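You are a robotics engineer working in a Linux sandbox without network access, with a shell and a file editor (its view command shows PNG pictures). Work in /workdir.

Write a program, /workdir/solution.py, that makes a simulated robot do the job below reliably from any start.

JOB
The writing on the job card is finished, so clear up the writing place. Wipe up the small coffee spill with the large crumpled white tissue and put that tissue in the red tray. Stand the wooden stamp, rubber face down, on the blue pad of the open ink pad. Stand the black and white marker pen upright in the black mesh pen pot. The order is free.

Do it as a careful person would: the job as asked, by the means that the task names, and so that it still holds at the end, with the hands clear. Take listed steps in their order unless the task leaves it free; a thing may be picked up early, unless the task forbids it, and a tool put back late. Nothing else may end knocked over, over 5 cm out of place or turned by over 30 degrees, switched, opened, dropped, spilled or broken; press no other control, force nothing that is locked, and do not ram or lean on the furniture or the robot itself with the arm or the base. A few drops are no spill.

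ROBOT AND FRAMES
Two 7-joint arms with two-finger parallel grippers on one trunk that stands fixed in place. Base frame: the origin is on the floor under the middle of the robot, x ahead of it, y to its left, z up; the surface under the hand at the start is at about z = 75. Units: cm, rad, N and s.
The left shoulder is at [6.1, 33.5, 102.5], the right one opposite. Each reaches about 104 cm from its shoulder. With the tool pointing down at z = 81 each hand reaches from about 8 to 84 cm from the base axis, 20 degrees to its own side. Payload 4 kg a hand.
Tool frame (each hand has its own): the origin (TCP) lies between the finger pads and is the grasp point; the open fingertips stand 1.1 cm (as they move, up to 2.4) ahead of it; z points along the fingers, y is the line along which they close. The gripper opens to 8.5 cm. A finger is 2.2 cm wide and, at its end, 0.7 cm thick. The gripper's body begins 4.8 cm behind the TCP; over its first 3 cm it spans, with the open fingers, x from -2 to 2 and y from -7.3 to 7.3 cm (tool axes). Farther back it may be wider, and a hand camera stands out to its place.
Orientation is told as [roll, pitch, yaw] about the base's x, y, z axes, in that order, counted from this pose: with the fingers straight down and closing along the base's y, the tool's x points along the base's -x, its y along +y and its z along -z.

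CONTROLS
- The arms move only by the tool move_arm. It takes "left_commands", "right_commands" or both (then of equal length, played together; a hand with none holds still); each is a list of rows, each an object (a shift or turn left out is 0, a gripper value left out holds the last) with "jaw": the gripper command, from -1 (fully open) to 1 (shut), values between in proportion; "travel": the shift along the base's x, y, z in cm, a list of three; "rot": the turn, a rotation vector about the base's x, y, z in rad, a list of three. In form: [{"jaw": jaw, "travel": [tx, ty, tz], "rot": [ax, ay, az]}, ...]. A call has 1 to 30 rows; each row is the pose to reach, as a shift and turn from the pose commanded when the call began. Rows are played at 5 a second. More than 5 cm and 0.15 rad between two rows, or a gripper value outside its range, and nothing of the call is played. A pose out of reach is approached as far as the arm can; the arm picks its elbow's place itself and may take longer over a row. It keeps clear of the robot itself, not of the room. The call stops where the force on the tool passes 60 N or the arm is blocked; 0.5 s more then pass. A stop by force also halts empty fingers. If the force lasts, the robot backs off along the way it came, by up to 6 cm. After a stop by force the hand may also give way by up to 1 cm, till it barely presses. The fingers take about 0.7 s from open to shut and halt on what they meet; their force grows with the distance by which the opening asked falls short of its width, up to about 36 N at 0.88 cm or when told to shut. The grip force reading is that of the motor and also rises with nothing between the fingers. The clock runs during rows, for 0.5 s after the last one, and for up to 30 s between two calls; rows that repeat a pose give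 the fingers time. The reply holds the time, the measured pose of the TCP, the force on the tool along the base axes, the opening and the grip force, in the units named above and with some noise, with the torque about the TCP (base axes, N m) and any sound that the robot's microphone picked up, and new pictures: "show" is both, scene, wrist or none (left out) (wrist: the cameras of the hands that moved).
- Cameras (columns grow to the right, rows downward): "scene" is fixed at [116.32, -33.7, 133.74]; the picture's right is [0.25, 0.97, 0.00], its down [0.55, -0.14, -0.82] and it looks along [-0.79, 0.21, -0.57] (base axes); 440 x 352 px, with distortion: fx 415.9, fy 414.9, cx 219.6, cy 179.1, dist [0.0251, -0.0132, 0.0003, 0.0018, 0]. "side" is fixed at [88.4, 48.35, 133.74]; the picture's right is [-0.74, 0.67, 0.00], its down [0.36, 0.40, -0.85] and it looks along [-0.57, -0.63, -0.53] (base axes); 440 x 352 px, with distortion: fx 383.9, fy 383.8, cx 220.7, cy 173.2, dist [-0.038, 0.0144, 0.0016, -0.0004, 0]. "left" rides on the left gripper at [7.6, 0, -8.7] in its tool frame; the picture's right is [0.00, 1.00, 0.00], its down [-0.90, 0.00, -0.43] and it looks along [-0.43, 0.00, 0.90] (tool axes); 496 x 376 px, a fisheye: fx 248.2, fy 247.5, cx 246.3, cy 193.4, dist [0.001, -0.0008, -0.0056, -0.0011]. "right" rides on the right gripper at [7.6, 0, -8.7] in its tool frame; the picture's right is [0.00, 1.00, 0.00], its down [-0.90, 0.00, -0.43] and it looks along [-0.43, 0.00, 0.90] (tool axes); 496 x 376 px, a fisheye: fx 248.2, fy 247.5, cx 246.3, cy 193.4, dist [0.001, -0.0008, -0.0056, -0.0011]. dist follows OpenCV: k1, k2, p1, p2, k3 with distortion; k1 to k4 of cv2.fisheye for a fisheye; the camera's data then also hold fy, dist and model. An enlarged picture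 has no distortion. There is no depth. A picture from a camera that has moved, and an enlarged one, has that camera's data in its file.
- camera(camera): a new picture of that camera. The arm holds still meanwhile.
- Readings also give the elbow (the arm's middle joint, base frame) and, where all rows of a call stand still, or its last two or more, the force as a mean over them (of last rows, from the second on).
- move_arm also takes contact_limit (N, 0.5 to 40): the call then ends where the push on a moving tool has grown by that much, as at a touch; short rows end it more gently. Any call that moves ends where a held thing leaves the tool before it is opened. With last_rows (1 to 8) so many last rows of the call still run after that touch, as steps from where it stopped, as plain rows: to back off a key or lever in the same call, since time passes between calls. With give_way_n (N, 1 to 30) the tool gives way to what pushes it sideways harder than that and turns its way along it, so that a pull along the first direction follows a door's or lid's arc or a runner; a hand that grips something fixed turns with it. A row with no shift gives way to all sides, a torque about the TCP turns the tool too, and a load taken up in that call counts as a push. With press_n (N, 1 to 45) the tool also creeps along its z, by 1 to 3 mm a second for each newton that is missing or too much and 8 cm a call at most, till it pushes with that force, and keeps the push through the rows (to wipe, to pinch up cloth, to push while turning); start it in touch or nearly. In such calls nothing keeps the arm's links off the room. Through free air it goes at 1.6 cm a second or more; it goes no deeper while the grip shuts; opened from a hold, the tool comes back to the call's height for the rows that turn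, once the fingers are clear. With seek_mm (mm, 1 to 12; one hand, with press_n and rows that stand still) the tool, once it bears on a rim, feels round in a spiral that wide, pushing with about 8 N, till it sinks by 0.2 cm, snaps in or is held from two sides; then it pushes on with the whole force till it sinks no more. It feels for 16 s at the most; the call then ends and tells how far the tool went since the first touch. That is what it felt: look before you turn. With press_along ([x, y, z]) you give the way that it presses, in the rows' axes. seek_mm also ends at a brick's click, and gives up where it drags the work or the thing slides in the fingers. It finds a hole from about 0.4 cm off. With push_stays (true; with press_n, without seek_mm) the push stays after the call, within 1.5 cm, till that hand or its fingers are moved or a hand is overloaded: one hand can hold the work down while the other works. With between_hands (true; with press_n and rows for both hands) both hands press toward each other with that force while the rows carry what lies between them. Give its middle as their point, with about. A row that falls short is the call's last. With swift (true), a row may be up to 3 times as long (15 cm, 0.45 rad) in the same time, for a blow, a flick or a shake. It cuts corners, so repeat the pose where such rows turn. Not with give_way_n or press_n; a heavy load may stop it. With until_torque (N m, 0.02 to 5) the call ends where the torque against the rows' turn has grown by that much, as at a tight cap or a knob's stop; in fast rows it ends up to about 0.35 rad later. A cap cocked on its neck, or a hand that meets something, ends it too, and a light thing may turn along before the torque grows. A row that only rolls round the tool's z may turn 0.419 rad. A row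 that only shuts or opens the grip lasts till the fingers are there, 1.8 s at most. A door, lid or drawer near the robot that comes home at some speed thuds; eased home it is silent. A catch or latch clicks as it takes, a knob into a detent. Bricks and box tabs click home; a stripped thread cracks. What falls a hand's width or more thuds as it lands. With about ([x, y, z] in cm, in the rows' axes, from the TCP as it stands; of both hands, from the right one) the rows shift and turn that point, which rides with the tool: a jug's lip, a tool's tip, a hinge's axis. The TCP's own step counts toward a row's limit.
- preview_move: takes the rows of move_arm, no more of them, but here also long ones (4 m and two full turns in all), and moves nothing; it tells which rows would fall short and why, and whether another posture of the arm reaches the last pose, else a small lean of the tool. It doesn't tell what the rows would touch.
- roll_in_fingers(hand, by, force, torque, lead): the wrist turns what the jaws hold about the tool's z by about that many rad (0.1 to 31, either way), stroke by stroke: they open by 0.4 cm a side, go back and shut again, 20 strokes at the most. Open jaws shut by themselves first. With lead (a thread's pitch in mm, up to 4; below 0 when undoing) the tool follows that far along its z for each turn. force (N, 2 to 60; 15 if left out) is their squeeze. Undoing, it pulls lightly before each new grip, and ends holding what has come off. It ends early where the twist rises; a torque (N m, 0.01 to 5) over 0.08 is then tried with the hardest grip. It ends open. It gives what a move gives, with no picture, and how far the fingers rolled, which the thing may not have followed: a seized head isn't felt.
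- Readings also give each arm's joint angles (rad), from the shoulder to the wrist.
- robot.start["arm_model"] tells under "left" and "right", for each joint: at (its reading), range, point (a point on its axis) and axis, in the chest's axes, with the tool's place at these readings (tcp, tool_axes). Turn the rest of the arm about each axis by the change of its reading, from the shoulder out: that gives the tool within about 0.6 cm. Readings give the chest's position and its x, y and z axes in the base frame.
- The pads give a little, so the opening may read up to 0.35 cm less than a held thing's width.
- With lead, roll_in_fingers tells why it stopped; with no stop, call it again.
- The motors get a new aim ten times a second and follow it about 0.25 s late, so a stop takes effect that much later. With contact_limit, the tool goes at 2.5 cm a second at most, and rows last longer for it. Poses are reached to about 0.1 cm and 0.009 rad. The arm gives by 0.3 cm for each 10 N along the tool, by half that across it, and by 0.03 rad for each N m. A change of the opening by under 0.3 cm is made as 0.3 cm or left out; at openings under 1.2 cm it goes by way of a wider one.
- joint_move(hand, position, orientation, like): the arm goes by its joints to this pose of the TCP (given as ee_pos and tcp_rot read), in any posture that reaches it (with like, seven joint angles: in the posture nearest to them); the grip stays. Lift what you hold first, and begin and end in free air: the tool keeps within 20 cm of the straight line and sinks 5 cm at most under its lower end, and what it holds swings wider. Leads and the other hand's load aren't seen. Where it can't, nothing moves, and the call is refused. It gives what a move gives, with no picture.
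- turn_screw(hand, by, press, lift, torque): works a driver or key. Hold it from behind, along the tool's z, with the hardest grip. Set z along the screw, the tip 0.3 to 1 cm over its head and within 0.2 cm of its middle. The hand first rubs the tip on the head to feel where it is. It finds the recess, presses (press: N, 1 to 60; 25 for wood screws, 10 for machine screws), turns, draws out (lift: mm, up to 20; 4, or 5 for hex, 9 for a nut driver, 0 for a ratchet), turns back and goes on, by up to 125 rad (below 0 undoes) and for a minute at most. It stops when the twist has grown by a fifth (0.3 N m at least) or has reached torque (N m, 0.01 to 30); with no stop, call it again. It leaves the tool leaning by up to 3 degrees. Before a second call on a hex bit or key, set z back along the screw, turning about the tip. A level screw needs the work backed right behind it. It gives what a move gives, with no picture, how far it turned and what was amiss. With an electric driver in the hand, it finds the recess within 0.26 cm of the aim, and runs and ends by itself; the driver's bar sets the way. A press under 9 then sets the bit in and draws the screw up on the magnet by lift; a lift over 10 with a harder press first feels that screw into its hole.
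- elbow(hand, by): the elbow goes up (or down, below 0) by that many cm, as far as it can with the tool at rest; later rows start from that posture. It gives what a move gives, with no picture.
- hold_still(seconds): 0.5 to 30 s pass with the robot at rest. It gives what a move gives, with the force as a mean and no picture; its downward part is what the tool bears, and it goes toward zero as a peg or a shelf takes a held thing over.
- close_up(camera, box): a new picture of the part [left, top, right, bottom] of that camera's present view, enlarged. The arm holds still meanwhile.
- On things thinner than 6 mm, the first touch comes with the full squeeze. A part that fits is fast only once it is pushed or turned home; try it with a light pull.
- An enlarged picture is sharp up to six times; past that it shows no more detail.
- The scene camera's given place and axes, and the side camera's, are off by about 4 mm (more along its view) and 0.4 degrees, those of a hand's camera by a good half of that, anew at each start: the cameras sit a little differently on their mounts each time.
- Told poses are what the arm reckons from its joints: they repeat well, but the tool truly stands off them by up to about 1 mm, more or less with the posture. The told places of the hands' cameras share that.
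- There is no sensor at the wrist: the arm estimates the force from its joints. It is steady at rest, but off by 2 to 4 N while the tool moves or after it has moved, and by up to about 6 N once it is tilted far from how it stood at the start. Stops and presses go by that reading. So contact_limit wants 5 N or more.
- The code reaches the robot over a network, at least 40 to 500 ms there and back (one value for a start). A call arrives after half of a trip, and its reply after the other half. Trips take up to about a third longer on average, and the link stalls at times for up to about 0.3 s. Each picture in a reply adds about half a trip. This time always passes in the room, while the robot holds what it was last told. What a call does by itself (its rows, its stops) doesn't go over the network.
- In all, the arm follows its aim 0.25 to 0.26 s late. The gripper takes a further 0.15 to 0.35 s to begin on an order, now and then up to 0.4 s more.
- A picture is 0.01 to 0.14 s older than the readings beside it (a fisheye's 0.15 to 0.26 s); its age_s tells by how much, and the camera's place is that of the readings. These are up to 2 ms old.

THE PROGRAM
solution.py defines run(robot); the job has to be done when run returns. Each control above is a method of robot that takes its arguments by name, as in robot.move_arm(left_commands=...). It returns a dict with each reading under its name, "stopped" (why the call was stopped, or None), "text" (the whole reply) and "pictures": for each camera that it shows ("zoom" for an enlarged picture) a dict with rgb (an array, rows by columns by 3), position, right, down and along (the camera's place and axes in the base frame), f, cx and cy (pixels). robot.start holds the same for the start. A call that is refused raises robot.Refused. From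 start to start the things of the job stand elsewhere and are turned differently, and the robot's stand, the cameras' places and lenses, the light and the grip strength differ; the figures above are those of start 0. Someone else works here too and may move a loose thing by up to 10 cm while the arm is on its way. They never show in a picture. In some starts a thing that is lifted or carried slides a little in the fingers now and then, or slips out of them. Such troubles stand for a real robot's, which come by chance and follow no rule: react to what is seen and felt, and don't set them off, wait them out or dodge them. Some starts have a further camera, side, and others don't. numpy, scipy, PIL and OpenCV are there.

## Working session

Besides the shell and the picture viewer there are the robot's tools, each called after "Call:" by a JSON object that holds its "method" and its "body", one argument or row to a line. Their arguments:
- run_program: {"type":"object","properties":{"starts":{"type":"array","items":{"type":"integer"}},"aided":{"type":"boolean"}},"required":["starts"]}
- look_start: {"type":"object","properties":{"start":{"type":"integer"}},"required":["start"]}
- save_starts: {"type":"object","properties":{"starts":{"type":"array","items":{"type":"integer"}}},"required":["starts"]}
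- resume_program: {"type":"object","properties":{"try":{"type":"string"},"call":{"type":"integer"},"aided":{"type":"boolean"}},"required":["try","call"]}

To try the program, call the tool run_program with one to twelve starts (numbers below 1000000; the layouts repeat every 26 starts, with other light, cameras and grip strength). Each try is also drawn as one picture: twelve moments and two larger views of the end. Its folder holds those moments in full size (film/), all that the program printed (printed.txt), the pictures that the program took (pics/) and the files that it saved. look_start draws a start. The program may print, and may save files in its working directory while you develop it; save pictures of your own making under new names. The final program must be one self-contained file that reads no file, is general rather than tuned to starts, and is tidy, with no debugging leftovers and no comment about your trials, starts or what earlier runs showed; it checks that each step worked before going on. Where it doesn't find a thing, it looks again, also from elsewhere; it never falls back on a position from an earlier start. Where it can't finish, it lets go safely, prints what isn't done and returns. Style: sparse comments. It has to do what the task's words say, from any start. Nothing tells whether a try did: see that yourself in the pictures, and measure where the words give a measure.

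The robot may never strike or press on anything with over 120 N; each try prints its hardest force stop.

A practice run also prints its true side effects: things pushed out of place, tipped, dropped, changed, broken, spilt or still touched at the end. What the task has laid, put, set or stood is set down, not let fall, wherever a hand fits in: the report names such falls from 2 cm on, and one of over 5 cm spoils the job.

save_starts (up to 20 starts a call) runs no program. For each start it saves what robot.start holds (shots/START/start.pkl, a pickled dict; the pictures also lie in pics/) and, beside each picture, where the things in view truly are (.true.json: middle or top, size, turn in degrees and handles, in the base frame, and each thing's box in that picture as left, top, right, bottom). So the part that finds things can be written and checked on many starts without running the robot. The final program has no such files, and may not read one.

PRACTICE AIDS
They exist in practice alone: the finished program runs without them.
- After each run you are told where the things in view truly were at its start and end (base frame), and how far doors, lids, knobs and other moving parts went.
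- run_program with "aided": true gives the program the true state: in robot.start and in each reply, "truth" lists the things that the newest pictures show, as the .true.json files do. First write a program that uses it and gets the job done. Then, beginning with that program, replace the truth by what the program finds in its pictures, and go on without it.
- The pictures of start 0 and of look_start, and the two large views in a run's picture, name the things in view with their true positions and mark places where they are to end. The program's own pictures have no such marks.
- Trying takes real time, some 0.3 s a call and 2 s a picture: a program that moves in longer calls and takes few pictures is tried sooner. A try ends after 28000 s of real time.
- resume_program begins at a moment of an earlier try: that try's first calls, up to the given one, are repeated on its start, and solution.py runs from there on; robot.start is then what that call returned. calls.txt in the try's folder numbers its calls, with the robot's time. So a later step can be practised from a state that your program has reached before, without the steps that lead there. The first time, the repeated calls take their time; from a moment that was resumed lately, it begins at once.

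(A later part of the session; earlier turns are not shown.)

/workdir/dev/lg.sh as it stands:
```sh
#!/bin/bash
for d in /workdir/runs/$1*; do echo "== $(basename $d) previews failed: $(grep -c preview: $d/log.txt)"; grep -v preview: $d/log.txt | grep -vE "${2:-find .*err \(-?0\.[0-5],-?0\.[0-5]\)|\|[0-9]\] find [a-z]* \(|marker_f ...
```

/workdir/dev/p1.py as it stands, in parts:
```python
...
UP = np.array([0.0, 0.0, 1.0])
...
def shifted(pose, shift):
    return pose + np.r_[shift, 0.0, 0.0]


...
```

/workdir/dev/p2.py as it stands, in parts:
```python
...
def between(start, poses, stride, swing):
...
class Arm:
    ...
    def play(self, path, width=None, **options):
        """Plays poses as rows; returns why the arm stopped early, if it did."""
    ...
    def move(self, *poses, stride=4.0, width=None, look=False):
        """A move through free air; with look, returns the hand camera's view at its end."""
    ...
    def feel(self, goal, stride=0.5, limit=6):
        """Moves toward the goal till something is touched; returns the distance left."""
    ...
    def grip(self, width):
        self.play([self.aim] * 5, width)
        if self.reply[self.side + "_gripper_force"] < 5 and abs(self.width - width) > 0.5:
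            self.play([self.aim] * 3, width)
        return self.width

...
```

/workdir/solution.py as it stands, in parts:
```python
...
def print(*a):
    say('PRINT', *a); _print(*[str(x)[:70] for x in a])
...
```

```bash
cd /workdir/runs && awk '$1>=29 && $1<=37' 025_start57/moves.txt | cut -c1-330; echo; awk '$1>=43 && $1<=63' 025_start65/moves.txt | cut -c1-330
```

```text
30 78.4 28 [53.77, -33.6, 99.07] [0.005, -0.787, -1.574] [0.072, 0.721, -0.614, 1.436, 0.984, 1.702, 0.719] [33.52, -31.69, 134.31] [0.2, 0.1, 1.5] 1.68 42.7 | right joints allow a turn about the tool's z of: [5.411, -2.443]
31 79.9 3 [53.91, -38.03, 99.06] [0.007, -0.705, -1.574] [-0.073, 0.658, -0.634, 1.496, 0.963, 1.588, 0.805] [31.31, -35.5, 135.98] [-0.9, -0.3, -0.2] 1.68 42.8 | right joints allow a turn about the tool's z of: [4.189, -2.443]
32 84.3 29 [53.99, -38.04, 91.09] [0.011, -0.707, -1.578] [-0.056, 0.771, -0.602, 1.592, 1.028, 1.464, 0.651] [35.02, -35.31, 132.91] [0.1, -1.0, -3.3] 0.0 33.5 | right joints allow a turn about the tool's z of: [5.411, -2.443] / stopped in row 18 (right hand): the force on the tool changed by as much as was asked; the commanded
33 85.6 3 [53.96, -37.99, 90.57] [0.0, -0.702, -1.579] [-0.054, 0.784, -0.599, 1.585, 1.021, 1.464, 0.649] [35.31, -35.21, 132.6] [-0.2, -1.0, 0.6] 0.0 33.4 | right joints allow a turn about the tool's z of: [5.411, -2.443]
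34 88.7 12 [53.95, -38.01, 84.69] [-0.011, -0.698, -1.564] [-0.033, 0.876, -0.555, 1.625, 1.072, 1.375, 0.564] [38.01, -34.7, 129.7] [-0.8, -0.9, -1.6] 0.0 33.6 | right joints allow a turn about the tool's z of: [5.411, -2.618]
35 89.8 2 [53.96, -38.01, 84.74] [-0.007, -0.693, -1.56] [-0.037, 0.869, -0.559, 1.634, 1.075, 1.367, 0.564] [37.9, -34.79, 129.9] [-0.6, -0.4, 1.2] 0.0 33.3 | right joints allow a turn about the tool's z of: [5.411, -2.618]
36 92.7 5 [53.93, -38.15, 84.9] [-0.012, -0.698, -1.557] [-0.037, 0.869, -0.557, 1.63, 1.073, 1.374, 0.571] [37.9, -34.79, 129.9] [0.8, -2.7, 5.7] 4.76 0.0 | right joints allow a turn about the tool's z of: [5.411, -2.618]
37 94.1 3 [53.86, -38.14, 90.92] [-0.007, -0.694, -1.548] [-0.068, 0.766, -0.609, 1.602, 1.026, 1.452, 0.672] [34.79, -35.59, 133.01] [-0.1, 0.4, 0.1] 4.96 0.1 | right joints allow a turn about the tool's z of: [5.411, -2.443]

43 101.2 5 [56.49, 9.1, 78.02] [0.002, 0.522, 2.915] [1.203, 1.026, 0.569, 1.363, -0.007, 0.607, -1.159] [19.59, 0.51, 124.0] [-1.9, -1.2, 1.2] 0.15 29.9 | right joints allow a turn about the tool's z of: [2.618, -4.887]
44 102.5 3 [56.44, 9.12, 81.03] [0.0, 0.522, 2.913] [1.204, 0.977, 0.576, 1.354, 0.002, 0.66, -1.143] [19.09, -0.5, 125.69] [-1.7, -0.4, -0.2] 0.15 29.5 | right joints allow a turn about the tool's z of: [2.618, -4.887]
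45 106.1 13 [66.88, -3.58, 84.21] [0.002, 0.005, 2.354] [0.571, 1.086, 0.387, 0.74, -0.344, 1.361, -1.096] [37.7, -13.31, 121.91] [-1.1, -0.2, 0.2] 0.15 29.4 | right joints allow a turn about the tool's z of: [2.094, -4.538]
46 107.9 4 [66.86, -3.59, 79.15] [0.002, 0.005, 2.354] [0.574, 1.136, 0.375, 0.798, -0.351, 1.257, -1.084] [38.4, -12.69, 120.0] [-1.8, 0.1, -0.2] 0.15 29.8 | right joints allow a turn about the tool's z of: [2.094, -4.538]
47 114.7 30 [66.84, -3.54, 79.22] [0.002, 0.007, 2.354] [0.578, 1.134, 0.382, 0.798, -0.356, 1.257, -1.082] [38.3, -12.6, 120.01] [0.1, -0.2, -1.1] 0.15 30.4 | right joints allow a turn about the tool's z of: [2.094, -4.538]
48 121.5 30 [66.87, -3.54, 79.22] [0.002, 0.005, 2.355] [0.572, 1.134, 0.368, 0.796, -0.346, 1.257, -1.087] [38.39, -12.79, 120.1] [1.2, -0.1, -0.9] 0.15 30.2 | right joints allow a turn about the tool's z of: [2.094, -4.538]
49 128.3 30 [66.85, -3.55, 79.26] [0.002, 0.005, 2.355] [0.572, 1.133, 0.368, 0.798, -0.344, 1.255, -1.087] [38.39, -12.79, 120.1] [-0.3, -1.1, -0.5] 0.15 29.7 | right joints allow a turn about the tool's z of: [2.094, -4.538]
50 129.8 3 [66.81, -3.52, 84.26] [0.002, 0.005, 2.355] [0.567, 1.084, 0.372, 0.74, -0.33, 1.36, -1.103] [37.69, -13.39, 122.01] [-1.5, -1.0, -1.5] 0.15 30.2 | right joints allow a turn about the tool's z of: [2.094, -4.538]
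51 132.3 8 [70.06, -0.05, 86.77] [-0.002, 0.005, 2.354] [0.482, 1.342, 0.368, 0.033, -0.36, 1.765, -1.255] [42.6, -14.5, 111.8] [0.4, -0.6, -0.7] 0.15 29.8 | right hand out of reach, approached as far as the arm can: row 4 (row 4: joint 4 at its end (1 is at the shoulder); short by 2.2 cm and 0.0 rad) / right joints allow a turn
52 133.7 2 [70.05, -0.05, 86.77] [-0.002, 0.005, 2.354] [0.482, 1.342, 0.368, 0.035, -0.361, 1.765, -1.255] [42.6, -14.5, 111.8] [0.3, -0.6, -0.7] 0.15 30.2 | right joints allow a turn about the tool's z of: [1.745, -4.189]
53 136.2 6 [69.84, -0.12, 88.64] [-0.009, 0.009, 2.355] [0.485, 1.314, 0.478, 0.037, -0.468, 1.785, -1.255] [42.28, -14.5, 112.9] [-1.0, -0.7, -1.4] 0.15 29.1 | right hand out of reach, approached as far as the arm can: row 1 (row 1: joint 4 at its end (1 is at the shoulder); short by 2.0 cm and 0.0 rad) / right joints allow a t
55 138.9 7 [66.92, -3.65, 84.29] [-0.002, 0.002, 2.356] [0.649, 1.115, 0.667, 0.75, -0.597, 1.408, -0.993] [36.58, -10.6, 120.6] [-0.9, 0.4, 0.8] 0.15 29.9 | right joints allow a turn about the tool's z of: [2.094, -4.363]
56 140.7 4 [66.89, -3.73, 79.2] [-0.002, 0.002, 2.356] [0.654, 1.166, 0.644, 0.81, -0.607, 1.306, -0.972] [37.19, -9.9, 118.69] [-1.4, -0.2, 0.1] 0.15 30.0 | right joints allow a turn about the tool's z of: [2.094, -4.363]
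57 147.5 30 [66.89, -3.66, 79.31] [-0.003, 0.002, 2.356] [0.66, 1.168, 0.66, 0.81, -0.621, 1.309, -0.969] [37.09, -9.71, 118.69] [0.6, 0.3, -1.3] 0.15 29.9 | right joints allow a turn about the tool's z of: [2.094, -4.363]
58 154.3 30 [66.87, -3.61, 79.29] [-0.003, 0.002, 2.356] [0.651, 1.162, 0.628, 0.812, -0.593, 1.3, -0.979] [37.21, -9.99, 118.89] [0.1, -1.6, -1.0] 0.15 30.1 | right joints allow a turn about the tool's z of: [2.094, -4.363]
59 161.1 30 [66.91, -3.62, 79.33] [-0.002, 0.0, 2.356] [0.648, 1.164, 0.628, 0.803, -0.593, 1.307, -0.981] [37.29, -10.11, 118.81] [-1.5, -1.1, 0.4] 0.15 30.0 | right joints allow a turn about the tool's z of: [2.094, -4.363]
60 162.7 3 [66.92, -3.64, 84.41] [0.0, 0.0, 2.356] [0.646, 1.117, 0.665, 0.744, -0.597, 1.415, -0.997] [36.69, -10.69, 120.61] [-2.1, 0.1, 0.0] 0.15 30.0 | right joints allow a turn about the tool's z of: [2.094, -4.363]
61 165.2 8 [70.06, -0.21, 86.8] [-0.002, 0.0, 2.356] [0.482, 1.342, 0.641, 0.028, -0.639, 1.777, -1.251] [42.69, -14.59, 111.7] [-0.6, -0.1, 0.6] 0.15 29.6 | right hand out of reach, approached as far as the arm can: row 4 (row 4: joint 4 at its end (1 is at the shoulder); short by 2.3 cm and 0.0 rad) / right joints allow a turn
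62 166.5 2 [70.06, -0.21, 86.81] [-0.002, 0.0, 2.356] [0.482, 1.34, 0.641, 0.028, -0.639, 1.777, -1.251] [42.69, -14.59, 111.7] [-0.7, 0.0, 0.6] 0.15 29.9 | right joints allow a turn about the tool's z of: [1.745, -4.189]
63 169.2 6 [69.87, -0.3, 88.7] [-0.007, 0.005, 2.356] [0.487, 1.312, 0.719, 0.033, -0.712, 1.794, -1.25] [42.4, -14.62, 112.81] [-1.3, -0.7, -1.9] 0.15 29.9 | right hand out of reach, approached as far as the arm can: row 1 (row 1: joint 4 at its end (1 is at the shoulder); short by 2.0 cm and 0.0 rad) / right joints allow a tur
```

```bash
cd /workdir/dev && for s in 52 58 62; do ./lg.sh 025_start$s '\|[0-9]\] find|marker_first|find .*err \(-?0\.[0-5],-?0\.[0-5]\)|plan|stain 0.00' 40; done
```

```text
== 025_start52 previews failed: 0
[42|12] grip 0 -> 3.15 at (37.25,11.50,81.58)
[48|15] held stamp w 3.15 foot (55.9,-19.5,80.4) tilt 0 T [56.2, -19.5, 84.3] tilt 1 foot [80.4, 88.2]
[56|19] grip 7.0 -> 6.99 at (50.24,-18.55,83.03)
[60|21] CHECK stamp_is_on_pad True {'centre': [50.4, -18.1, 80.3], 'tilt': 0, 'yaw': 99.0}
[73|27] grip 0 -> 1.67 at (49.59,6.02,77.65)
[74|28]   stop: stopped in row 3 (right hand): the held thing left the tool; the commanded pose  [49.56, 5.95, 80.65] [1.2, 0.3, -
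[74|28] PRINT Setback: stopped in row 3 (right hand): the held thing left the tool; the commanded pose is now the measured one
[78|30] grip 5.0 -> 4.96 at (49.56,5.95,80.64)
[94|38] grip 0 -> 1.67 at (49.30,5.81,77.67)
[96|39]   stop: stopped in row 3 (right hand): the held thing left the tool; the commanded pose  [49.32, 5.74, 80.65] [1.0, -0.9, 
[96|39] PRINT Setback: stopped in row 3 (right hand): the held thing left the tool; the commanded pose is now the measured one
[99|41] grip 5.0 -> 5.0 at (49.32,5.74,80.64)
[115|49] grip 0 -> 1.67 at (49.10,5.75,77.67)
[124|52] held marker w 1.67 foot (49.0,-37.9,87.3) tilt 6 T [49.2, -37.5, 94.0] tilt 96 foot [87.2, 100.8]
[124|52] find pot (49.2,-40.4,75.4) y0 s0.59   err (-0.2,0.6)
[134|56] grip 4.0 -> 4.05 at (49.25,-39.18,87.46)
[139|58] CHECK marker_is_in_pot True {'centre': [49.4, -40.6, 82.1], 'tilt': 90, 'yaw': -95.0}
[142|59] find spill (67.8,-9.5,75.0) y0 s0.98   
[156|65] grip 0 -> 0.15 at (56.85,4.23,78.23)
[186|73] stain 1.02 (66.8,-10.6,75.0) 0.99
[223|83] held tissue w 0.15 foot (62.0,-29.5,86.3) tilt 0 T [61.0, -29.5, 87.1] tilt None foot None
[232|86] grip 4.0 -> 3.95 at (62.39,-39.21,79.30)
[235|87] in tray? True ([63.2, -40.2, 75.6], 'local', '(-1.0,-1.0,0.2)', 'top', 77.0)
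[238|88] in tray? True ([63.2, -40.2, 75.6], 'local', '(-1.0,-1.3,0.2)', 'top', 77.0)
[238|88] CHECK tissue_is_in_tray True {'centre': [63.2, -40.2, 75.6]}
[241|89] CHECK stamp_is_on_pad True {'centre': [50.4, -18.1, 80.3], 'tilt': 0, 'yaw': 99.0}
[244|90] CHECK marker_is_in_pot True {'centre': [49.4, -40.6, 82.1], 'tilt': 90, 'yaw': -95.0}
[245|91] PRINT The writing place is cleared.
== 025_start58 previews failed: 0
[40|12] grip 0 -> 3.16 at (27.72,-6.95,81.52)
[46|15] held stamp w 3.12 foot (46.5,-14.4,80.5) tilt 0 T [47.1, -14.6, 84.4] tilt 3 foot [80.4, 88.5]
[55|21] grip 7.0 -> 7.0 at (40.71,-14.39,82.89)
[58|23] CHECK stamp_is_on_pad True {'centre': [41.0, -14.8, 80.3], 'tilt': 0, 'yaw': 145.0}
[71|29] grip 0 -> 1.68 at (39.99,6.20,77.70)
[72|30]   stop: stopped in row 3 (right hand): the held thing left the tool; the commanded pose  [39.96, 6.21, 80.68] [2.2, 0.0, -
[72|30] PRINT Setback: stopped in row 3 (right hand): the held thing left the tool; the commanded pose is now the measured one
[76|32] grip 5.0 -> 4.96 at (39.94,6.21,80.66)
[91|40] grip 0 -> 1.68 at (39.97,5.85,77.69)
[99|43] held marker w 1.68 foot (29.5,-40.7,87.6) tilt 2 T [29.5, -40.9, 94.3] tilt 90 foot [87.6, 101.1]
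[109|47] grip 4.0 -> 4.05 at (28.80,-42.95,87.02)
[114|49] CHECK marker_is_in_pot True {'centre': [28.1, -44.1, 82.1], 'tilt': 90, 'yaw': -124.0}
[118|50] find spill (58.5,-9.3,75.0) y0 s0.96   
[130|56] grip 0 -> 0.15 at (46.51,3.73,78.04)
[160|64] stain 3.59 (58.3,-9.1,75.0) 1.00
[194|74] held tissue w 0.15 foot (57.0,-46.3,86.3) tilt 0 T [56.1, -47.0, 87.1] tilt None foot None
[204|77] grip 4.0 -> 3.96 at (52.61,-37.29,79.31)
[206|78] in tray? True ([53.6, -37.9, 75.8], 'local', '(-1.3,-1.1,0.4)', 'top', 77.0)
[209|79] in tray? True ([53.6, -37.9, 75.8], 'local', '(-1.3,-0.6,0.4)', 'top', 77.0)
[209|79] CHECK tissue_is_in_tray True {'centre': [53.6, -37.9, 75.8]}
[212|80] CHECK stamp_is_on_pad True {'centre': [41.0, -14.8, 80.3], 'tilt': 0, 'yaw': 145.0}
[215|81] CHECK marker_is_in_pot True {'centre': [28.1, -44.1, 82.1], 'tilt': 90, 'yaw': -124.0}
[216|82] PRINT The writing place is cleared.
== 025_start62 previews failed: 0
[41|12] grip 0 -> 1.68 at (44.80,6.17,77.67)
[44|15]   stop: stopped in row 6 (right hand): the held thing left the tool; the commanded pose  [44.75, 6.19, 97.39] [-1.9, 0.6, 
[44|15] PRINT Setback: stopped in row 6 (right hand): the held thing left the tool; the commanded pose is now the measured one
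[47|17] grip 5.0 -> 4.99 at (44.78,6.19,97.42)
[61|25] grip 0 -> 2.0 at (48.01,-0.45,77.85)
[63|28]   stop: stopped in row 4 (right hand): the held thing left the tool; the commanded pose  [47.99, -0.55, 91.44] [0.1, -1.0,
[63|28] PRINT Setback: stopped in row 4 (right hand): the held thing left the tool; the commanded pose is now the measured one
[66|30] grip 5.0 -> 4.99 at (48.00,-0.55,91.44)
[80|38] grip 0 -> 1.79 at (52.19,-2.56,77.81)
[88|41] held marker w 1.79 foot (43.2,-48.8,87.6) tilt 2 T [43.3, -48.4, 94.4] tilt 89 foot [87.6, 101.1]
[98|45] grip 4.0 -> 4.03 at (43.35,-50.59,86.68)
[102|47] CHECK marker_is_in_pot True {'centre': [43.4, -52.3, 82.1], 'tilt': 90, 'yaw': 151.0}
[113|53] grip 0 -> 3.12 at (32.23,-25.22,81.51)
[118|56] held stamp w 3.12 foot (40.4,-14.7,80.0) tilt 0 T [40.4, -14.8, 84.4] tilt 2 foot [80.4, 88.3]
[125|60] grip 7.0 -> 7.07 at (41.00,-8.49,82.88)
[129|62] CHECK stamp_is_on_pad True {'centre': [41.2, -8.7, 80.3], 'tilt': 0, 'yaw': 65.0}
[131|63] find spill (62.9,-9.8,75.0) y0 s1.00   
[144|69] grip 0 -> 0.16 at (53.04,3.33,78.25)
[181|80] held tissue w 0.16 foot (64.2,-39.3,86.4) tilt 0 T [63.9, -40.6, 87.0] tilt None foot None
[190|83] grip 4.0 -> 4.08 at (54.56,-35.91,79.54)
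[192|84] in tray? True ([55.1, -35.8, 75.7], 'local', '(-1.3,-0.5,0.3)', 'top', 76.7)
[194|85] in tray? True ([55.1, -35.8, 75.7], 'local', '(-1.3,-0.3,0.3)', 'top', 76.7)
[194|85] CHECK tissue_is_in_tray True {'centre': [55.1, -35.8, 75.7]}
[197|86] CHECK marker_is_in_pot True {'centre': [43.4, -52.3, 82.1], 'tilt': 90, 'yaw': 151.0}
[200|87] CHECK stamp_is_on_pad True {'centre': [41.2, -8.7, 80.3], 'tilt': 0, 'yaw': 65.0}
[201|88] PRINT The writing place is cleared.
```

```bash
cd /workdir/runs && for d in 0{09,10,12,24,25}_*; do echo -n "$d: "; grep -E "held (stamp|marker)|left the tool; the commanded pose  |not in the fingers" $d/log.txt | sed -E 's/.*held (stamp|marker) w ([0-9.]+) foot \([^)]*,([0-9.]+)\) tilt ([0-9]+) T.*tilt ([0-9]+) foot \[([0-9.]+).*/\1 w\2 z\3\/\6 t\4\/\5/; s/.*left the tool.*/SLIP/; s/.*not in the fingers.*/GONE/' | tr '\n' ';'; echo -n " F:"; awk -F'|' '{print $1}' $d/moves.txt | awk '$(NF-1)>1.6 && $(NF-1)<1.85 && $NF>10 {print $NF}' | head -1; done 2>&1 | cut -c1-200
```

```text
009_start0: grep: 009_start0/log.txt: No such file or directory
 F:awk: fatal: cannot open file `009_start0/moves.txt' for reading: No such file or directory
010_start1: grep: 010_start1/log.txt: No such file or directory
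 F:awk: fatal: cannot open file `010_start1/moves.txt' for reading: No such file or directory
010_start2: grep: 010_start2/log.txt: No such file or directory
 F:awk: fatal: cannot open file `010_start2/moves.txt' for reading: No such file or directory
010_start24: grep: 010_start24/log.txt: No such file or directory
 F:awk: fatal: cannot open file `010_start24/moves.txt' for reading: No such file or directory
010_start6: grep: 010_start6/log.txt: No such file or directory
 F:awk: fatal: cannot open file `010_start6/moves.txt' for reading: No such file or directory
010_start7: grep: 010_start7/log.txt: No such file or directory
 F:awk: fatal: cannot open file `010_start7/moves.txt' for reading: No such file or directory
010_start9: stamp w3.12 z80.4/80.4 t0/2;marker w1.68 z87.5/87.0 t2/90; F:awk: fatal: cannot open file `010_start9/moves.txt' for reading: No such file or directory
012_start2: stamp w3.13 z80.7/80.4 t0/1;marker w1.67 z87.6/87.0 t11/90; F:37.6
012_start24: stamp w3.12 z80.8/80.3 t0/6;SLIP;marker w1.68 z87.1/86.9 t1/89; F:30.8
012_start7: stamp w3.13 z80.1/80.3 t0/1;marker w1.68 z87.5/87.5 t2/90; F:23.3
024_start21: stamp w3.13 z80.2/80.4 t2/1;marker w1.68 z87.4/87.2 t3/90; F:29.5
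024_start35: stamp w3.17 z80.2/80.3 t0/3;marker w1.69 z87.1/87.0 t2/92; F:31.0
024_start8: marker w1.66 z87.4/87.1 t3/90;stamp w3.11 z80.4/80.4 t4/1; F:43.7
025_start52: stamp w3.15 z80.4/80.4 t0/1;SLIP;SLIP;marker w1.67 z87.3/87.2 t6/96; F:41.2
025_start53: stamp w3.12 z80.4/80.4 t0/2;marker w1.68 z87.4/87.2 t4/92; F:30.9
025_start54: stamp w3.12 z80.2/80.4 t0/2;marker w1.67 z87.4/87.3 t4/92; F:29.8
025_start55: stamp w3.12 z80.4/80.4 t0/2;marker w1.68 z87.4/87.2 t2/90; F:40.9
025_start56: stamp w3.16 z80.0/80.4 t0/1;marker w1.68 z87.4/87.3 t2/90; F:23.7
025_start57: stamp w3.16 z80.3/80.4 t0/0;marker w1.68 z87.4/87.2 t5/93;GONE; F:43.0
025_start58: stamp w3.12 z80.5/80.4 t0/3;SLIP;marker w1.68 z87.6/87.6 t2/90; F:35.7
025_start59: stamp w3.12 z80.4/80.3 t0/2;marker w1.68 z87.6/87.2 t4/92; F:35.6
025_start62: SLIP;SLIP;marker w1.79 z87.6/87.6 t2/89;stamp w3.12 z80.0/80.4 t0/2; F:41.7
025_start63: stamp w3.17 z80.0/80.3 t0/1;marker w1.69 z87.3/87.2 t5/92; F:43.0
025_start64: stamp w3.13 z80.1/80.4 t0/3;marker w1.67 z87.4/87.5 t2/90; F:27.8
025_start65: stamp w3.13 z80.1/80.3 t0/1;marker w1.67 z87.4/87.3 t4/90; F:29.8
```

```bash
cd /workdir/runs && awk '$1>=26 && $1<=30' 025_start52/moves.txt | cut -c1-400; awk '$1>=12 && $1<=16' 025_start62/moves.txt | cut -c1-400;  awk '$1>=25 && $1<=29' 025_start62/moves.txt | cut -c1-400; sed -n 30,34p 025_start57/calls.txt | cut -c1-300
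```

```text
26 70.7 9 [49.59, 6.03, 77.62] [-0.003, 0.78, -1.576] [-0.178, 1.204, -0.948, 1.758, 0.476, 0.218, 0.916] [44.29, -40.71, 117.99] [1.5, -0.6, -1.4] 4.2 0.0 | right joints allow a turn about the tool's z of: [5.411, -2.793]
27 73.0 5 [49.59, 6.02, 77.65] [-0.003, 0.78, -1.576] [-0.178, 1.204, -0.948, 1.759, 0.476, 0.218, 0.915] [44.29, -40.7, 118.09] [1.6, -0.6, -1.4] 1.67 41.2 | right joints allow a turn about the tool's z of: [5.411, -2.793]
28 74.4 3 [49.56, 5.95, 80.65] [-0.002, 0.78, -1.574] [-0.194, 1.148, -0.984, 1.763, 0.454, 0.262, 0.897] [43.3, -41.18, 120.2] [1.2, 0.3, -3.0] 0.0 33.0 | right joints allow a turn about the tool's z of: [5.411, -2.793] / stopped in row 3 (right hand): the held thing left the tool; the commanded pose is now the measured one
29 75.6 2 [49.56, 5.95, 80.64] [-0.003, 0.78, -1.576] [-0.195, 1.15, -0.986, 1.763, 0.454, 0.264, 0.897] [43.31, -41.19, 120.12] [1.7, -0.6, -3.2] 0.0 32.9 | right joints allow a turn about the tool's z of: [5.411, -2.793]
30 77.9 5 [49.56, 5.95, 80.64] [-0.003, 0.78, -1.576] [-0.195, 1.15, -0.986, 1.763, 0.454, 0.264, 0.897] [43.31, -41.19, 120.12] [1.7, -0.5, -3.2] 4.96 0.0 | right joints allow a turn about the tool's z of: [5.411, -2.793]
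12 41.0 5 [44.8, 6.17, 77.67] [0.002, 0.782, -1.569] [-0.136, 1.134, -0.881, 1.915, 0.368, 0.058, 0.965] [43.5, -38.91, 120.69] [-3.1, -1.0, 2.0] 1.68 41.7 | right joints allow a turn about the tool's z of: [5.76, -2.967]
13 42.1 3 [44.79, 6.18, 80.67] [0.002, 0.78, -1.569] [-0.155, 1.073, -0.923, 1.916, 0.347, 0.11, 0.941] [42.2, -39.51, 123.0] [-2.1, 0.0, 0.9] 1.68 42.0 | right joints allow a turn about the tool's z of: [5.585, -2.967]
15 43.9 30 [44.75, 6.19, 97.39] [0.009, 0.77, -1.558] [-0.281, 0.796, -1.182, 1.794, 0.209, 0.483, 0.848] [34.18, -42.12, 132.3] [-1.9, 0.6, 0.5] 0.0 32.4 | right joints allow a turn about the tool's z of: [4.887, -2.967] / stopped in row 6 (right hand): the held thing left the tool; the commanded pose is now the measured one
16 44.9 2 [44.78, 6.18, 97.42] [-0.001, 0.775, -1.557] [-0.284, 0.808, -1.19, 1.785, 0.208, 0.497, 0.857] [34.6, -42.3, 132.02] [-0.7, -1.1, -1.0] 0.0 32.6 | right joints allow a turn about the tool's z of: [4.887, -2.967]
25 60.6 5 [48.01, -0.45, 77.85] [0.0, 0.438, -1.92] [-0.016, 0.916, -0.789, 1.911, 1.141, 0.321, -0.281] [39.1, -34.21, 128.49] [-0.8, -1.8, -1.3] 2.0 41.9 | right joints allow a turn about the tool's z of: [4.887, -3.491]
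26 61.7 3 [48.03, -0.48, 80.84] [0.0, 0.44, -1.922] [-0.07, 0.888, -0.888, 1.897, 1.058, 0.408, -0.208] [38.2, -36.02, 129.39] [-2.8, -1.2, -2.1] 2.0 41.7 | right joints allow a turn about the tool's z of: [4.887, -3.491]
28 63.1 29 [47.99, -0.55, 91.44] [0.002, 0.44, -1.92] [-0.213, 0.792, -1.175, 1.799, 0.831, 0.691, -0.033] [34.71, -40.18, 132.5] [0.1, -1.0, -0.6] 0.0 29.2 | right joints allow a turn about the tool's z of: [4.538, -3.491] / stopped in row 4 (right hand): the held thing left the tool; the commanded pose is now the measured one
29 64.1 2 [48.0, -0.55, 91.44] [0.0, 0.44, -1.92] [-0.215, 0.794, -1.176, 1.798, 0.829, 0.693, -0.031] [34.7, -40.22, 132.41] [0.4, -1.7, -1.2] 0.0 29.8 | right joints allow a turn about the tool's z of: [4.538, -3.316]
30 78.4 s move_arm
31 79.9 s move_arm
32 84.3 s move_arm
33 85.6 s move_arm
34 88.7 s move_arm
```

```bash
cd /workdir/runs && awk '$1>=65 && $1<=73' 025_start65/moves.txt | cut -c1-420;  awk '$1>=86' 025_start65/moves.txt | cut -c1-300; sed -n 53,55p 025_start65/calls.txt | cut -c1-300; cd ../dev; for s in 53 54 55 56 57 59 63 64; do echo -n "$s: "; grep -E "stain|in tray" ../runs/025_start$s/log.txt | sed -E 's/.*stain ([0-9.]+) .* ([0-9.]+)$/s\1\/\2/; s/.*in tray\? (\w+).*local., .([^'"'"']*)., .top., ([0-9.]+).*/\1\2 \3/' | tr '\n' ';'; echo; done
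```

```text
65 171.9 7 [66.91, -3.67, 84.31] [-0.004, 0.0, 2.356] [0.716, 1.166, 0.934, 0.761, -0.838, 1.477, -0.911] [35.9, -8.1, 118.6] [-0.4, -0.6, -0.5] 0.15 29.8 | right joints allow a turn about the tool's z of: [2.094, -4.189]
66 173.8 4 [66.9, -3.69, 79.19] [-0.004, 0.0, 2.356] [0.724, 1.218, 0.902, 0.817, -0.85, 1.379, -0.887] [36.2, -7.32, 116.51] [-0.9, -0.4, 0.6] 0.15 29.5 | right joints allow a turn about the tool's z of: [2.269, -4.189]
67 181.3 30 [66.91, -3.68, 79.16] [-0.004, 0.0, 2.356] [0.726, 1.222, 0.915, 0.817, -0.862, 1.384, -0.883] [36.19, -7.2, 116.4] [-1.0, -0.2, 0.2] 0.15 30.0 | right joints allow a turn about the tool's z of: [2.269, -4.189]
68 188.3 30 [66.99, -3.61, 79.25] [-0.004, 0.001, 2.356] [0.721, 1.218, 0.897, 0.81, -0.843, 1.381, -0.892] [36.31, -7.4, 116.49] [-1.0, -0.1, -0.8] 0.15 29.7 | right joints allow a turn about the tool's z of: [2.269, -4.189]
69 195.8 30 [66.97, -3.66, 79.33] [-0.002, -0.002, 2.356] [0.723, 1.222, 0.915, 0.806, -0.86, 1.391, -0.887] [36.3, -7.3, 116.4] [0.8, -1.0, -1.2] 0.15 30.1 | right joints allow a turn about the tool's z of: [2.269, -4.189]
70 197.7 3 [66.93, -3.64, 80.02] [0.014, -0.003, 2.363] [0.707, 1.218, 0.892, 0.768, -0.829, 1.421, -0.908] [36.7, -7.8, 116.5] [1.6, -1.1, -4.8] 0.15 30.1 | right joints allow a turn about the tool's z of: [2.094, -4.189] / stops so far: 1 / stopped in row 3 (right hand): the arm was blocked; the commanded pose is now the measured one
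71 198.9 2 [66.92, -3.65, 80.03] [0.003, -0.003, 2.36] [0.712, 1.211, 0.89, 0.789, -0.831, 1.405, -0.899] [36.52, -7.73, 116.81] [2.2, -0.6, -5.3] 0.15 30.0 | right joints allow a turn about the tool's z of: [2.269, -4.189] / stops so far: 1
72 200.3 3 [66.9, -3.66, 85.14] [0.003, -0.005, 2.363] [0.695, 1.154, 0.892, 0.728, -0.798, 1.497, -0.927] [36.21, -8.81, 119.11] [0.1, -1.9, -1.1] 0.15 29.6 | right joints allow a turn about the tool's z of: [2.094, -4.189] / stops so far: 1
73 201.8 3 [66.8, -3.66, 84.39] [0.0, 0.002, 2.355] [0.716, 1.162, 0.922, 0.759, -0.822, 1.477, -0.92] [35.79, -8.2, 118.71] [-0.4, 0.1, -0.5] 0.15 29.5 | right joints allow a turn about the tool's z of: [2.094, -4.189] / stops so far: 1
86 265.3 30 [68.5, -6.54, 79.25] [-0.002, -0.002, -1.31] [0.182, 1.241, -0.782, 0.744, 0.752, 1.354, 1.14] [45.1, -26.5, 116.48] [-2.5, -0.1, 0.3] 0.15 29.6 | right joints allow a turn about the tool's z of: [4.538, -1.92] / stops so far: 1
87 272.2 30 [68.47, -6.49, 79.3] [0.0, -0.002, -1.31] [0.188, 1.232, -0.75, 0.749, 0.723, 1.344, 1.147] [45.0, -26.29, 116.92] [-1.2, 0.1, -0.8] 0.15 29.9 | right joints allow a turn about the tool's z of: [4.538, -1.92] / stops so far: 1
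88 273.6 3 [68.46, -6.53, 84.31] [0.0, -0.002, -1.31] [0.194, 1.185, -0.791, 0.689, 0.728, 1.447, 1.164] [44.2, -26.21, 118.69] [-0.6, -0.5, -0.5] 0.15 30.2 | right joints allow a turn about the tool's z of: [4.538, -1.92] / stops so far: 1
89 276.1 8 [59.93, -9.18, 89.01] [0.0, -0.002, -1.31] [0.054, 0.939, -0.833, 1.154, 0.668, 1.311, 1.004] [39.7, -31.99, 127.7] [0.0, -0.2, -0.2] 0.15 30.0 | right joints allow a turn about the tool's z of: [4.887, -2.269] / stops so far: 1
53 136.2 s move_arm
54 138.9 s move_arm
55 140.7 s move_arm
53: s4.32/1.00;s0.00/1.00;s0.00/0.96;True(0.8,1.0,0.7) 78.6;True(0.7,1.4,0.7) 78.6;
54: s1.56/1.00;s0.00/1.00;s0.00/1.00;True(-1.4,-2.1,0.5) 77.8;True(-1.5,-1.9,0.5) 77.8;
55: s1.28/1.00;s0.00/1.00;s0.00/1.00;False(5.7,3.3,5.3) 84.3;True(-1.6,2.4,0.4) 77.5;True(-1.9,2.6,0.4) 77.5;
56: s0.17/1.00;s0.00/1.00;s0.00/0.93;False(0.5,1.7,0.9) 79.5;True(0.7,1.4,0.2) 76.8;True(0.8,1.2,0.2) 76.8;
57: s6.90/1.00;s2.04/1.00;s0.00/1.00;s0.00/1.00;True(-0.5,-1.4,0.7) 78.5;True(-0.4,-1.8,0.7) 78.5;
59: s0.21/1.00;s0.00/1.00;s0.00/1.00;True(-1.0,-0.9,0.4) 77.8;True(-1.0,-1.2,0.4) 77.8;
63: s0.33/1.00;s0.00/1.00;s0.00/1.00;True(0.3,1.2,0.7) 78.9;True(0.4,1.2,0.7) 78.9;
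64: s2.70/1.00;s0.62/1.00;s0.00/1.00;s0.00/1.00;False(-4.2,2.9,5.6) 83.5;True(-1.3,-2.2,0.4) 76.9;True(-1.5,-1.9,0.4) 76.9;
```

```bash
cd /workdir/dev && cat mkexp.sh es.sh ed.py; cat > e7.py <<'EOF'

def run(robot):
    arm = Arm(robot, "right")
    arm.move(np.r_[arm.pose[:2], 90, arm.pose[3:]], np.array([49.9, 11.0, 88, -np.pi / 2, 0]), width=4.2)
    arm.feel(np.array([49.9, 11.0, 77.6, -np.pi / 2, 0]))
    print("grip", arm.grip(0))
    for k in range(8):
        stop = arm.play(between(arm.pose, [shifted(arm.aim, 1.5 * UP)], 0.5, 0.1) + [shifted(arm.aim, 1.5 * UP)] * 3)
        print(k, arm.reply["clock"], arm.pose[2], arm.width, stop and stop[:70])
        if stop: break
EOF
cat p1.py p2.py e7.py > ../solution.py
```

```text
#!/bin/bash
# mkexp.sh run-folder file
cd /workdir/dev
python3 - "$1" "$2" <<'P'
import sys,json,glob
cams={c:json.load(open(f'/workdir/runs/{sys.argv[1]}/pics/000_{c}.json')) for c in('scene','side') if glob.glob(f'/workdir/runs/{sys.argv[1]}/pics/000_{c}.json')}
b=open('exp_base.py').read().replace("json.load(open(f'{RUN}/pics/000_{cam}.json'))","CAMS[cam]")
open('/workdir/solution.py','w').write(b+f'\nCAMS={cams!r}\n'+open(sys.argv[2]).read())
P
#!/bin/bash
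cd /workdir/dev; d=$(ls -d /workdir/runs/* | tail -1); echo $d; cat $d/log.txt | cut -c1-130
python3 - $d ${1:-5} <<'P'
import sys,glob,cv2
from sheet import sheet
sheet([(f.split('/')[-1][1:-4],cv2.imread(f)) for f in sorted(glob.glob(sys.argv[1]+'/e[0-9]*.png'))],cols=int(sys.argv[2]),w=330,h=280)
P
def sub(f,a,b):
    s=open(f).read(); assert s.count(a)==1,(f,a,s.count(a)); open(f,'w').write(s.replace(a,b))
def cut(f,a,b,new):
    s=open(f).read(); i=s.index(a); j=s.index(b,i); open(f,'w').write(s[:i]+new+s[j:])
```

Call:
{"method": "resume_program", "body": {
  "try": "025_start52",
  "call": 24,
  "aided": true
}}

```text
start 52: the program ran to its end; ended at 93 s after 11 calls; force stops 0; side effects: marker is still touched; picture: runs/026_start52/film.png
truly, at the start (base frame, cm): large crumpled tissue middle [60.1, 3.2, 76.3], its own corners [[65.7, 2.7, 77.1], [62.2, 1.9, 75.4], [55.2, 4.5, 75.0], [54.9, 4.6, 77.1]], 29% lying open; reject tray top [64.0, -39.2, 75.4], turned 0.0 degrees; rubber stamp middle [37.5, 11.5, 78.9], turned 76.0 degrees; ink pad top [50.3, -18.5, 76.4], turned 100.0 degrees; marker pen middle [50.0, 11.0, 75.9], turned 90.0 degrees; pen pot top [49.4, -41.0, 75.4], turned 133.0 degrees; pen pot middle [49.4, -41.0, 79.9], turned 133.0 degrees; packing carton right flap middle [67.3, -56.3, 86.3], turned to 5.0 degrees (shut -90.0, open 60.0); red reject tray middle [64.0, -39.2, 76.4], turned 0.0 degrees; white tub lid middle [80.0, -35.0, 82.9], turned 90.0 degrees; packing carton back flap middle [57.5, -70.5, 86.8], turned to 4.0 degrees (shut -90.0, open 60.0); white parts tub middle [80.0, -35.0, 79.0], turned 90.0 degrees; job card middle [50.0, 11.0, 75.0], turned -94.0 degrees; ink pad middle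 [46.7, -19.1, 75.8], turned 100.0 degrees; flask cup middle [79.0, 25.0, 98.2], turned 90.0 degrees; packing carton front flap middle [78.7, -69.4, 86.7], turned to 6.0 degrees (shut -90.0, open 60.0)
truly, at the end (base frame, cm): large crumpled tissue middle [60.1, 3.2, 76.3], its own corners [[65.7, 2.7, 77.1], [62.2, 1.9, 75.4], [55.2, 4.5, 75.0], [54.9, 4.6, 77.1]], 29% lying open; reject tray top [64.0, -39.2, 75.4], turned 0.0 degrees; rubber stamp middle [50.4, -18.1, 80.3], turned 99.0 degrees; ink pad top [50.3, -18.5, 76.4], turned 100.0 degrees; marker pen middle [50.1, 11.0, 87.9], turned 90.0 degrees; pen pot top [49.4, -41.0, 75.4], turned 133.0 degrees; job card middle [50.0, 11.0, 75.0], turned -94.0 degrees; mug middle [74.0, 11.0, 79.7], turned -130.0 degrees; vacuum flask middle [79.0, 25.0, 87.6], turned 90.0 degrees; ink pad middle [46.7, -19.1, 75.8], turned 100.0 degrees; flask cup middle [79.0, 25.0, 98.2], turned 90.0 degrees; clear clip base middle [64.6, 43.1, 75.7], turned 179.0 degrees; clear clip base middle [64.2, 46.0, 75.6], turned -3.0 degrees; clear clip base middle [67.5, 44.2, 75.7], turned -53.0 degrees; clear clip base middle [66.5, 47.5, 75.7], turned 175.0 degrees; clear clip base middle [70.9, 47.4, 75.7], turned -157.0 degrees
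truly, parts that move: packing carton right flap turns from -90 (shut) to 60 (open) degrees: 5 at the start, 5 to 5 on the way, 5 at the end; packing carton back flap turns from -90 (shut) to 60 (open) degrees: 4 at the start, 4 to 4 on the way, 4 at the end; packing carton front flap turns from -90 (shut) to 60 (open) degrees: 6 at the start, 6 to 6 on the way, 6 at the end
grip 1.63
0 78.7 79.11 1.63 None
1 80.7 80.68 1.63 None
2 82.7 82.15 1.63 None
3 84.6 83.66 1.63 None
4 86.6 85.15 1.63 None
5 88.6 86.64 1.63 None
6 90.5 88.19 1.63 None
7 92.5 89.64 1.63 None
```

```bash
cd /workdir/dev && cat > e7.py <<'EOF'

def tr(reply):
    for t in reply.get("truth", []):
        if t["name"] == "marker pen" and "centre" in t: return t["centre"], t.get("tilt"), t.get("foot_top_z")

def run(robot):
    arm = Arm(robot, "right")
    print(arm.pose, arm.width)
    for k in range(10):
        stop = arm.play(between(arm.pose, [shifted(arm.aim, 0.6 * UP)], 0.3, 0.1) + [shifted(arm.aim, 0.6 * UP)] * 2, show="wrist")
        print(k, arm.reply["clock"], arm.pose[2], arm.width, tr(arm.reply), stop and stop[:70])
        if stop: break
EOF
cat p1.py p2.py e7.py > ../solution.py
```

```text
(no output)
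```

Call:
{"method": "resume_program", "body": {
  "try": "025_start52",
  "call": 27,
  "aided": true
}}

```text
start 52: the program ran to its end; ended at 92 s after 10 calls; force stops 0; side effects: marker is still touched; picture: runs/027_start52/film.png
truly, at the start (base frame, cm): large crumpled tissue middle [60.1, 3.2, 76.3], its own corners [[65.7, 2.7, 77.1], [62.2, 1.9, 75.4], [55.2, 4.5, 75.0], [54.9, 4.6, 77.1]], 29% lying open; reject tray top [64.0, -39.2, 75.4], turned 0.0 degrees; rubber stamp middle [37.5, 11.5, 78.9], turned 76.0 degrees; ink pad top [50.3, -18.5, 76.4], turned 100.0 degrees; marker pen middle [50.0, 11.0, 75.9], turned 90.0 degrees; pen pot top [49.4, -41.0, 75.4], turned 133.0 degrees; pen pot middle [49.4, -41.0, 79.9], turned 133.0 degrees; packing carton right flap middle [67.3, -56.3, 86.3], turned to 5.0 degrees (shut -90.0, open 60.0); red reject tray middle [64.0, -39.2, 76.4], turned 0.0 degrees; white tub lid middle [80.0, -35.0, 82.9], turned 90.0 degrees; packing carton back flap middle [57.5, -70.5, 86.8], turned to 4.0 degrees (shut -90.0, open 60.0); white parts tub middle [80.0, -35.0, 79.0], turned 90.0 degrees; job card middle [50.0, 11.0, 75.0], turned -94.0 degrees; ink pad middle [46.7, -19.1, 75.8], turned 100.0 degrees; flask cup middle [79.0, 25.0, 98.2], turned 90.0 degrees; packing carton front flap middle [78.7, -69.4, 86.7], turned to 6.0 degrees (shut -90.0, open 60.0)
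truly, at the end (base frame, cm): large crumpled tissue middle [60.1, 3.1, 76.3], its own corners [[65.7, 2.7, 77.1], [62.2, 1.9, 75.4], [55.2, 4.5, 75.0], [54.8, 4.6, 77.1]], 29% lying open; reject tray top [64.0, -39.2, 75.4], turned 0.0 degrees; rubber stamp middle [50.4, -18.1, 80.3], turned 99.0 degrees; ink pad top [50.3, -18.5, 76.4], turned 100.0 degrees; marker pen middle [49.8, 11.0, 81.9], turned 89.0 degrees; pen pot top [49.4, -41.0, 75.4], turned 133.0 degrees; job card middle [50.0, 11.0, 75.0], turned -94.0 degrees; ink pad middle [46.7, -19.1, 75.8], turned 100.0 degrees; mug middle [74.0, 11.0, 79.7], turned -130.0 degrees; vacuum flask middle [79.0, 25.0, 87.6], turned 90.0 degrees; flask cup middle [79.0, 25.0, 98.2], turned 90.0 degrees; clear clip base middle [67.5, 44.2, 75.7], turned -53.0 degrees; clear clip base middle [64.2, 46.0, 75.6], turned -3.0 degrees; wiping cloth middle [91.8, -4.8, 75.1], its own corners [[104.3, -14.6, 75.1], [101.8, 7.1, 75.1], [80.0, 4.6, 75.1], [82.5, -17.0, 75.1]], 100% lying open; clear clip base middle [64.0, 55.1, 75.6], turned 78.0 degrees; clear clip base middle [70.5, 45.0, 75.6], turned 3.0 degrees
truly, parts that move: packing carton right flap turns from -90 (shut) to 60 (open) degrees: 5 at the start, 5 to 5 on the way, 5 at the end; packing carton back flap turns from -90 (shut) to 60 (open) degrees: 4 at the start, 4 to 4 on the way, 4 at the end; packing carton front flap turns from -90 (shut) to 60 (open) degrees: 6 at the start, 6 to 6 on the way, 6 at the end
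[49.57   6.04  77.65  -1.576  0.78 ] 1.67
0 74.6 78.24 1.67 ([49.8, 11.0, 76.6], 2, [75.6, 77.5]) None
1 76.5 78.84 1.67 ([49.8, 11.0, 77.1], 2, [76.2, 78.1]) None
2 78.4 79.43 1.67 ([49.8, 11.0, 77.7], 2, [76.8, 78.7]) None
3 80.3 80.08 1.67 ([49.8, 11.0, 78.4], 2, [77.4, 79.3]) None
4 82.0 80.65 1.67 ([49.8, 11.0, 79.0], 2, [78.0, 79.9]) None
5 83.9 81.23 1.67 ([49.8, 11.0, 79.5], 2, [78.6, 80.5]) None
6 85.8 81.84 1.67 ([49.7, 11.0, 80.1], 2, [79.2, 81.1]) None
7 87.7 82.4 1.67 ([49.8, 11.0, 80.7], 2, [79.8, 81.7]) None
8 89.6 83.07 1.67 ([49.8, 11.0, 81.4], 2, [80.4, 82.3]) None
9 91.3 83.66 1.67 ([49.8, 11.0, 82.0], 2, [81.0, 82.9]) None
```

```bash
cd /workdir/dev && cat > e7.py <<'EOF'

def tr(reply):
    for t in reply.get("truth", []):
        if t["name"] == "marker pen" and "centre" in t: return t["centre"], t.get("tilt"), t.get("foot_top_z")

def run(robot):
    arm = Arm(robot, "right")
    for k in range(4):
        stop = arm.play(between(arm.pose, [shifted(arm.pose, 3 * UP)], 1.0, 0.1), show="wrist")
        print(k, arm.reply["clock"], arm.pose[2], arm.width, tr(arm.reply), stop and stop[:70])
        if stop: break
EOF
cat p1.py p2.py e7.py > ../solution.py
```

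```text
(no output)
```

Call:
{"method": "resume_program", "body": {
  "try": "025_start52",
  "call": 27,
  "aided": true
}}

```text
start 52: the program ran to its end; ended at 79 s after 4 calls; force stops 0; side effects: marker is still touched; picture: runs/028_start52/film.png
truly, at the start (base frame, cm): large crumpled tissue middle [60.1, 3.2, 76.3], its own corners [[65.7, 2.7, 77.1], [62.2, 1.9, 75.4], [55.2, 4.5, 75.0], [54.9, 4.6, 77.1]], 29% lying open; reject tray top [64.0, -39.2, 75.4], turned 0.0 degrees; rubber stamp middle [37.5, 11.5, 78.9], turned 76.0 degrees; ink pad top [50.3, -18.5, 76.4], turned 100.0 degrees; marker pen middle [50.0, 11.0, 75.9], turned 90.0 degrees; pen pot top [49.4, -41.0, 75.4], turned 133.0 degrees; pen pot middle [49.4, -41.0, 79.9], turned 133.0 degrees; packing carton right flap middle [67.3, -56.3, 86.3], turned to 5.0 degrees (shut -90.0, open 60.0); red reject tray middle [64.0, -39.2, 76.4], turned 0.0 degrees; white tub lid middle [80.0, -35.0, 82.9], turned 90.0 degrees; packing carton back flap middle [57.5, -70.5, 86.8], turned to 4.0 degrees (shut -90.0, open 60.0); white parts tub middle [80.0, -35.0, 79.0], turned 90.0 degrees; job card middle [50.0, 11.0, 75.0], turned -94.0 degrees; ink pad middle [46.7, -19.1, 75.8], turned 100.0 degrees; flask cup middle [79.0, 25.0, 98.2], turned 90.0 degrees; packing carton front flap middle [78.7, -69.4, 86.7], turned to 6.0 degrees (shut -90.0, open 60.0)
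truly, at the end (base frame, cm): large crumpled tissue middle [60.1, 3.1, 76.3], its own corners [[65.7, 2.7, 77.1], [62.2, 1.9, 75.4], [55.2, 4.5, 75.0], [54.9, 4.6, 77.1]], 29% lying open; reject tray top [64.0, -39.2, 75.4], turned 0.0 degrees; rubber stamp middle [50.4, -18.1, 80.3], turned 99.0 degrees; ink pad top [50.3, -18.5, 76.4], turned 100.0 degrees; marker pen middle [49.8, 10.8, 88.0], turned 89.0 degrees; pen pot top [49.4, -41.0, 75.4], turned 133.0 degrees; job card middle [50.0, 11.0, 75.0], turned -94.0 degrees; mug middle [74.0, 11.0, 79.7], turned -130.0 degrees; ink pad middle [46.7, -19.1, 75.8], turned 100.0 degrees; vacuum flask middle [79.0, 25.0, 87.6], turned 90.0 degrees; flask cup middle [79.0, 25.0, 98.2], turned 90.0 degrees; clear clip base middle [64.6, 43.1, 75.7], turned 179.0 degrees; clear clip base middle [64.0, 55.1, 75.6], turned 78.0 degrees; clear clip base middle [67.5, 44.2, 75.7], turned -53.0 degrees; clear clip base middle [64.2, 46.0, 75.6], turned -3.0 degrees
truly, parts that move: packing carton right flap turns from -90 (shut) to 60 (open) degrees: 5 at the start, 5 to 5 on the way, 5 at the end; packing carton back flap turns from -90 (shut) to 60 (open) degrees: 4 at the start, 4 to 4 on the way, 4 at the end; packing carton front flap turns from -90 (shut) to 60 (open) degrees: 6 at the start, 6 to 6 on the way, 6 at the end
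0 74.4 80.71 1.67 ([49.8, 11.0, 79.0], 2, [78.1, 80.0]) None
1 75.9 83.68 1.67 ([49.8, 11.0, 82.0], 2, [81.0, 82.9]) None
2 77.4 86.7 1.67 ([49.8, 10.9, 85.0], 2, [84.1, 85.9]) None
3 78.9 89.7 1.67 ([49.8, 10.8, 88.0], 2, [87.0, 88.9]) None
```

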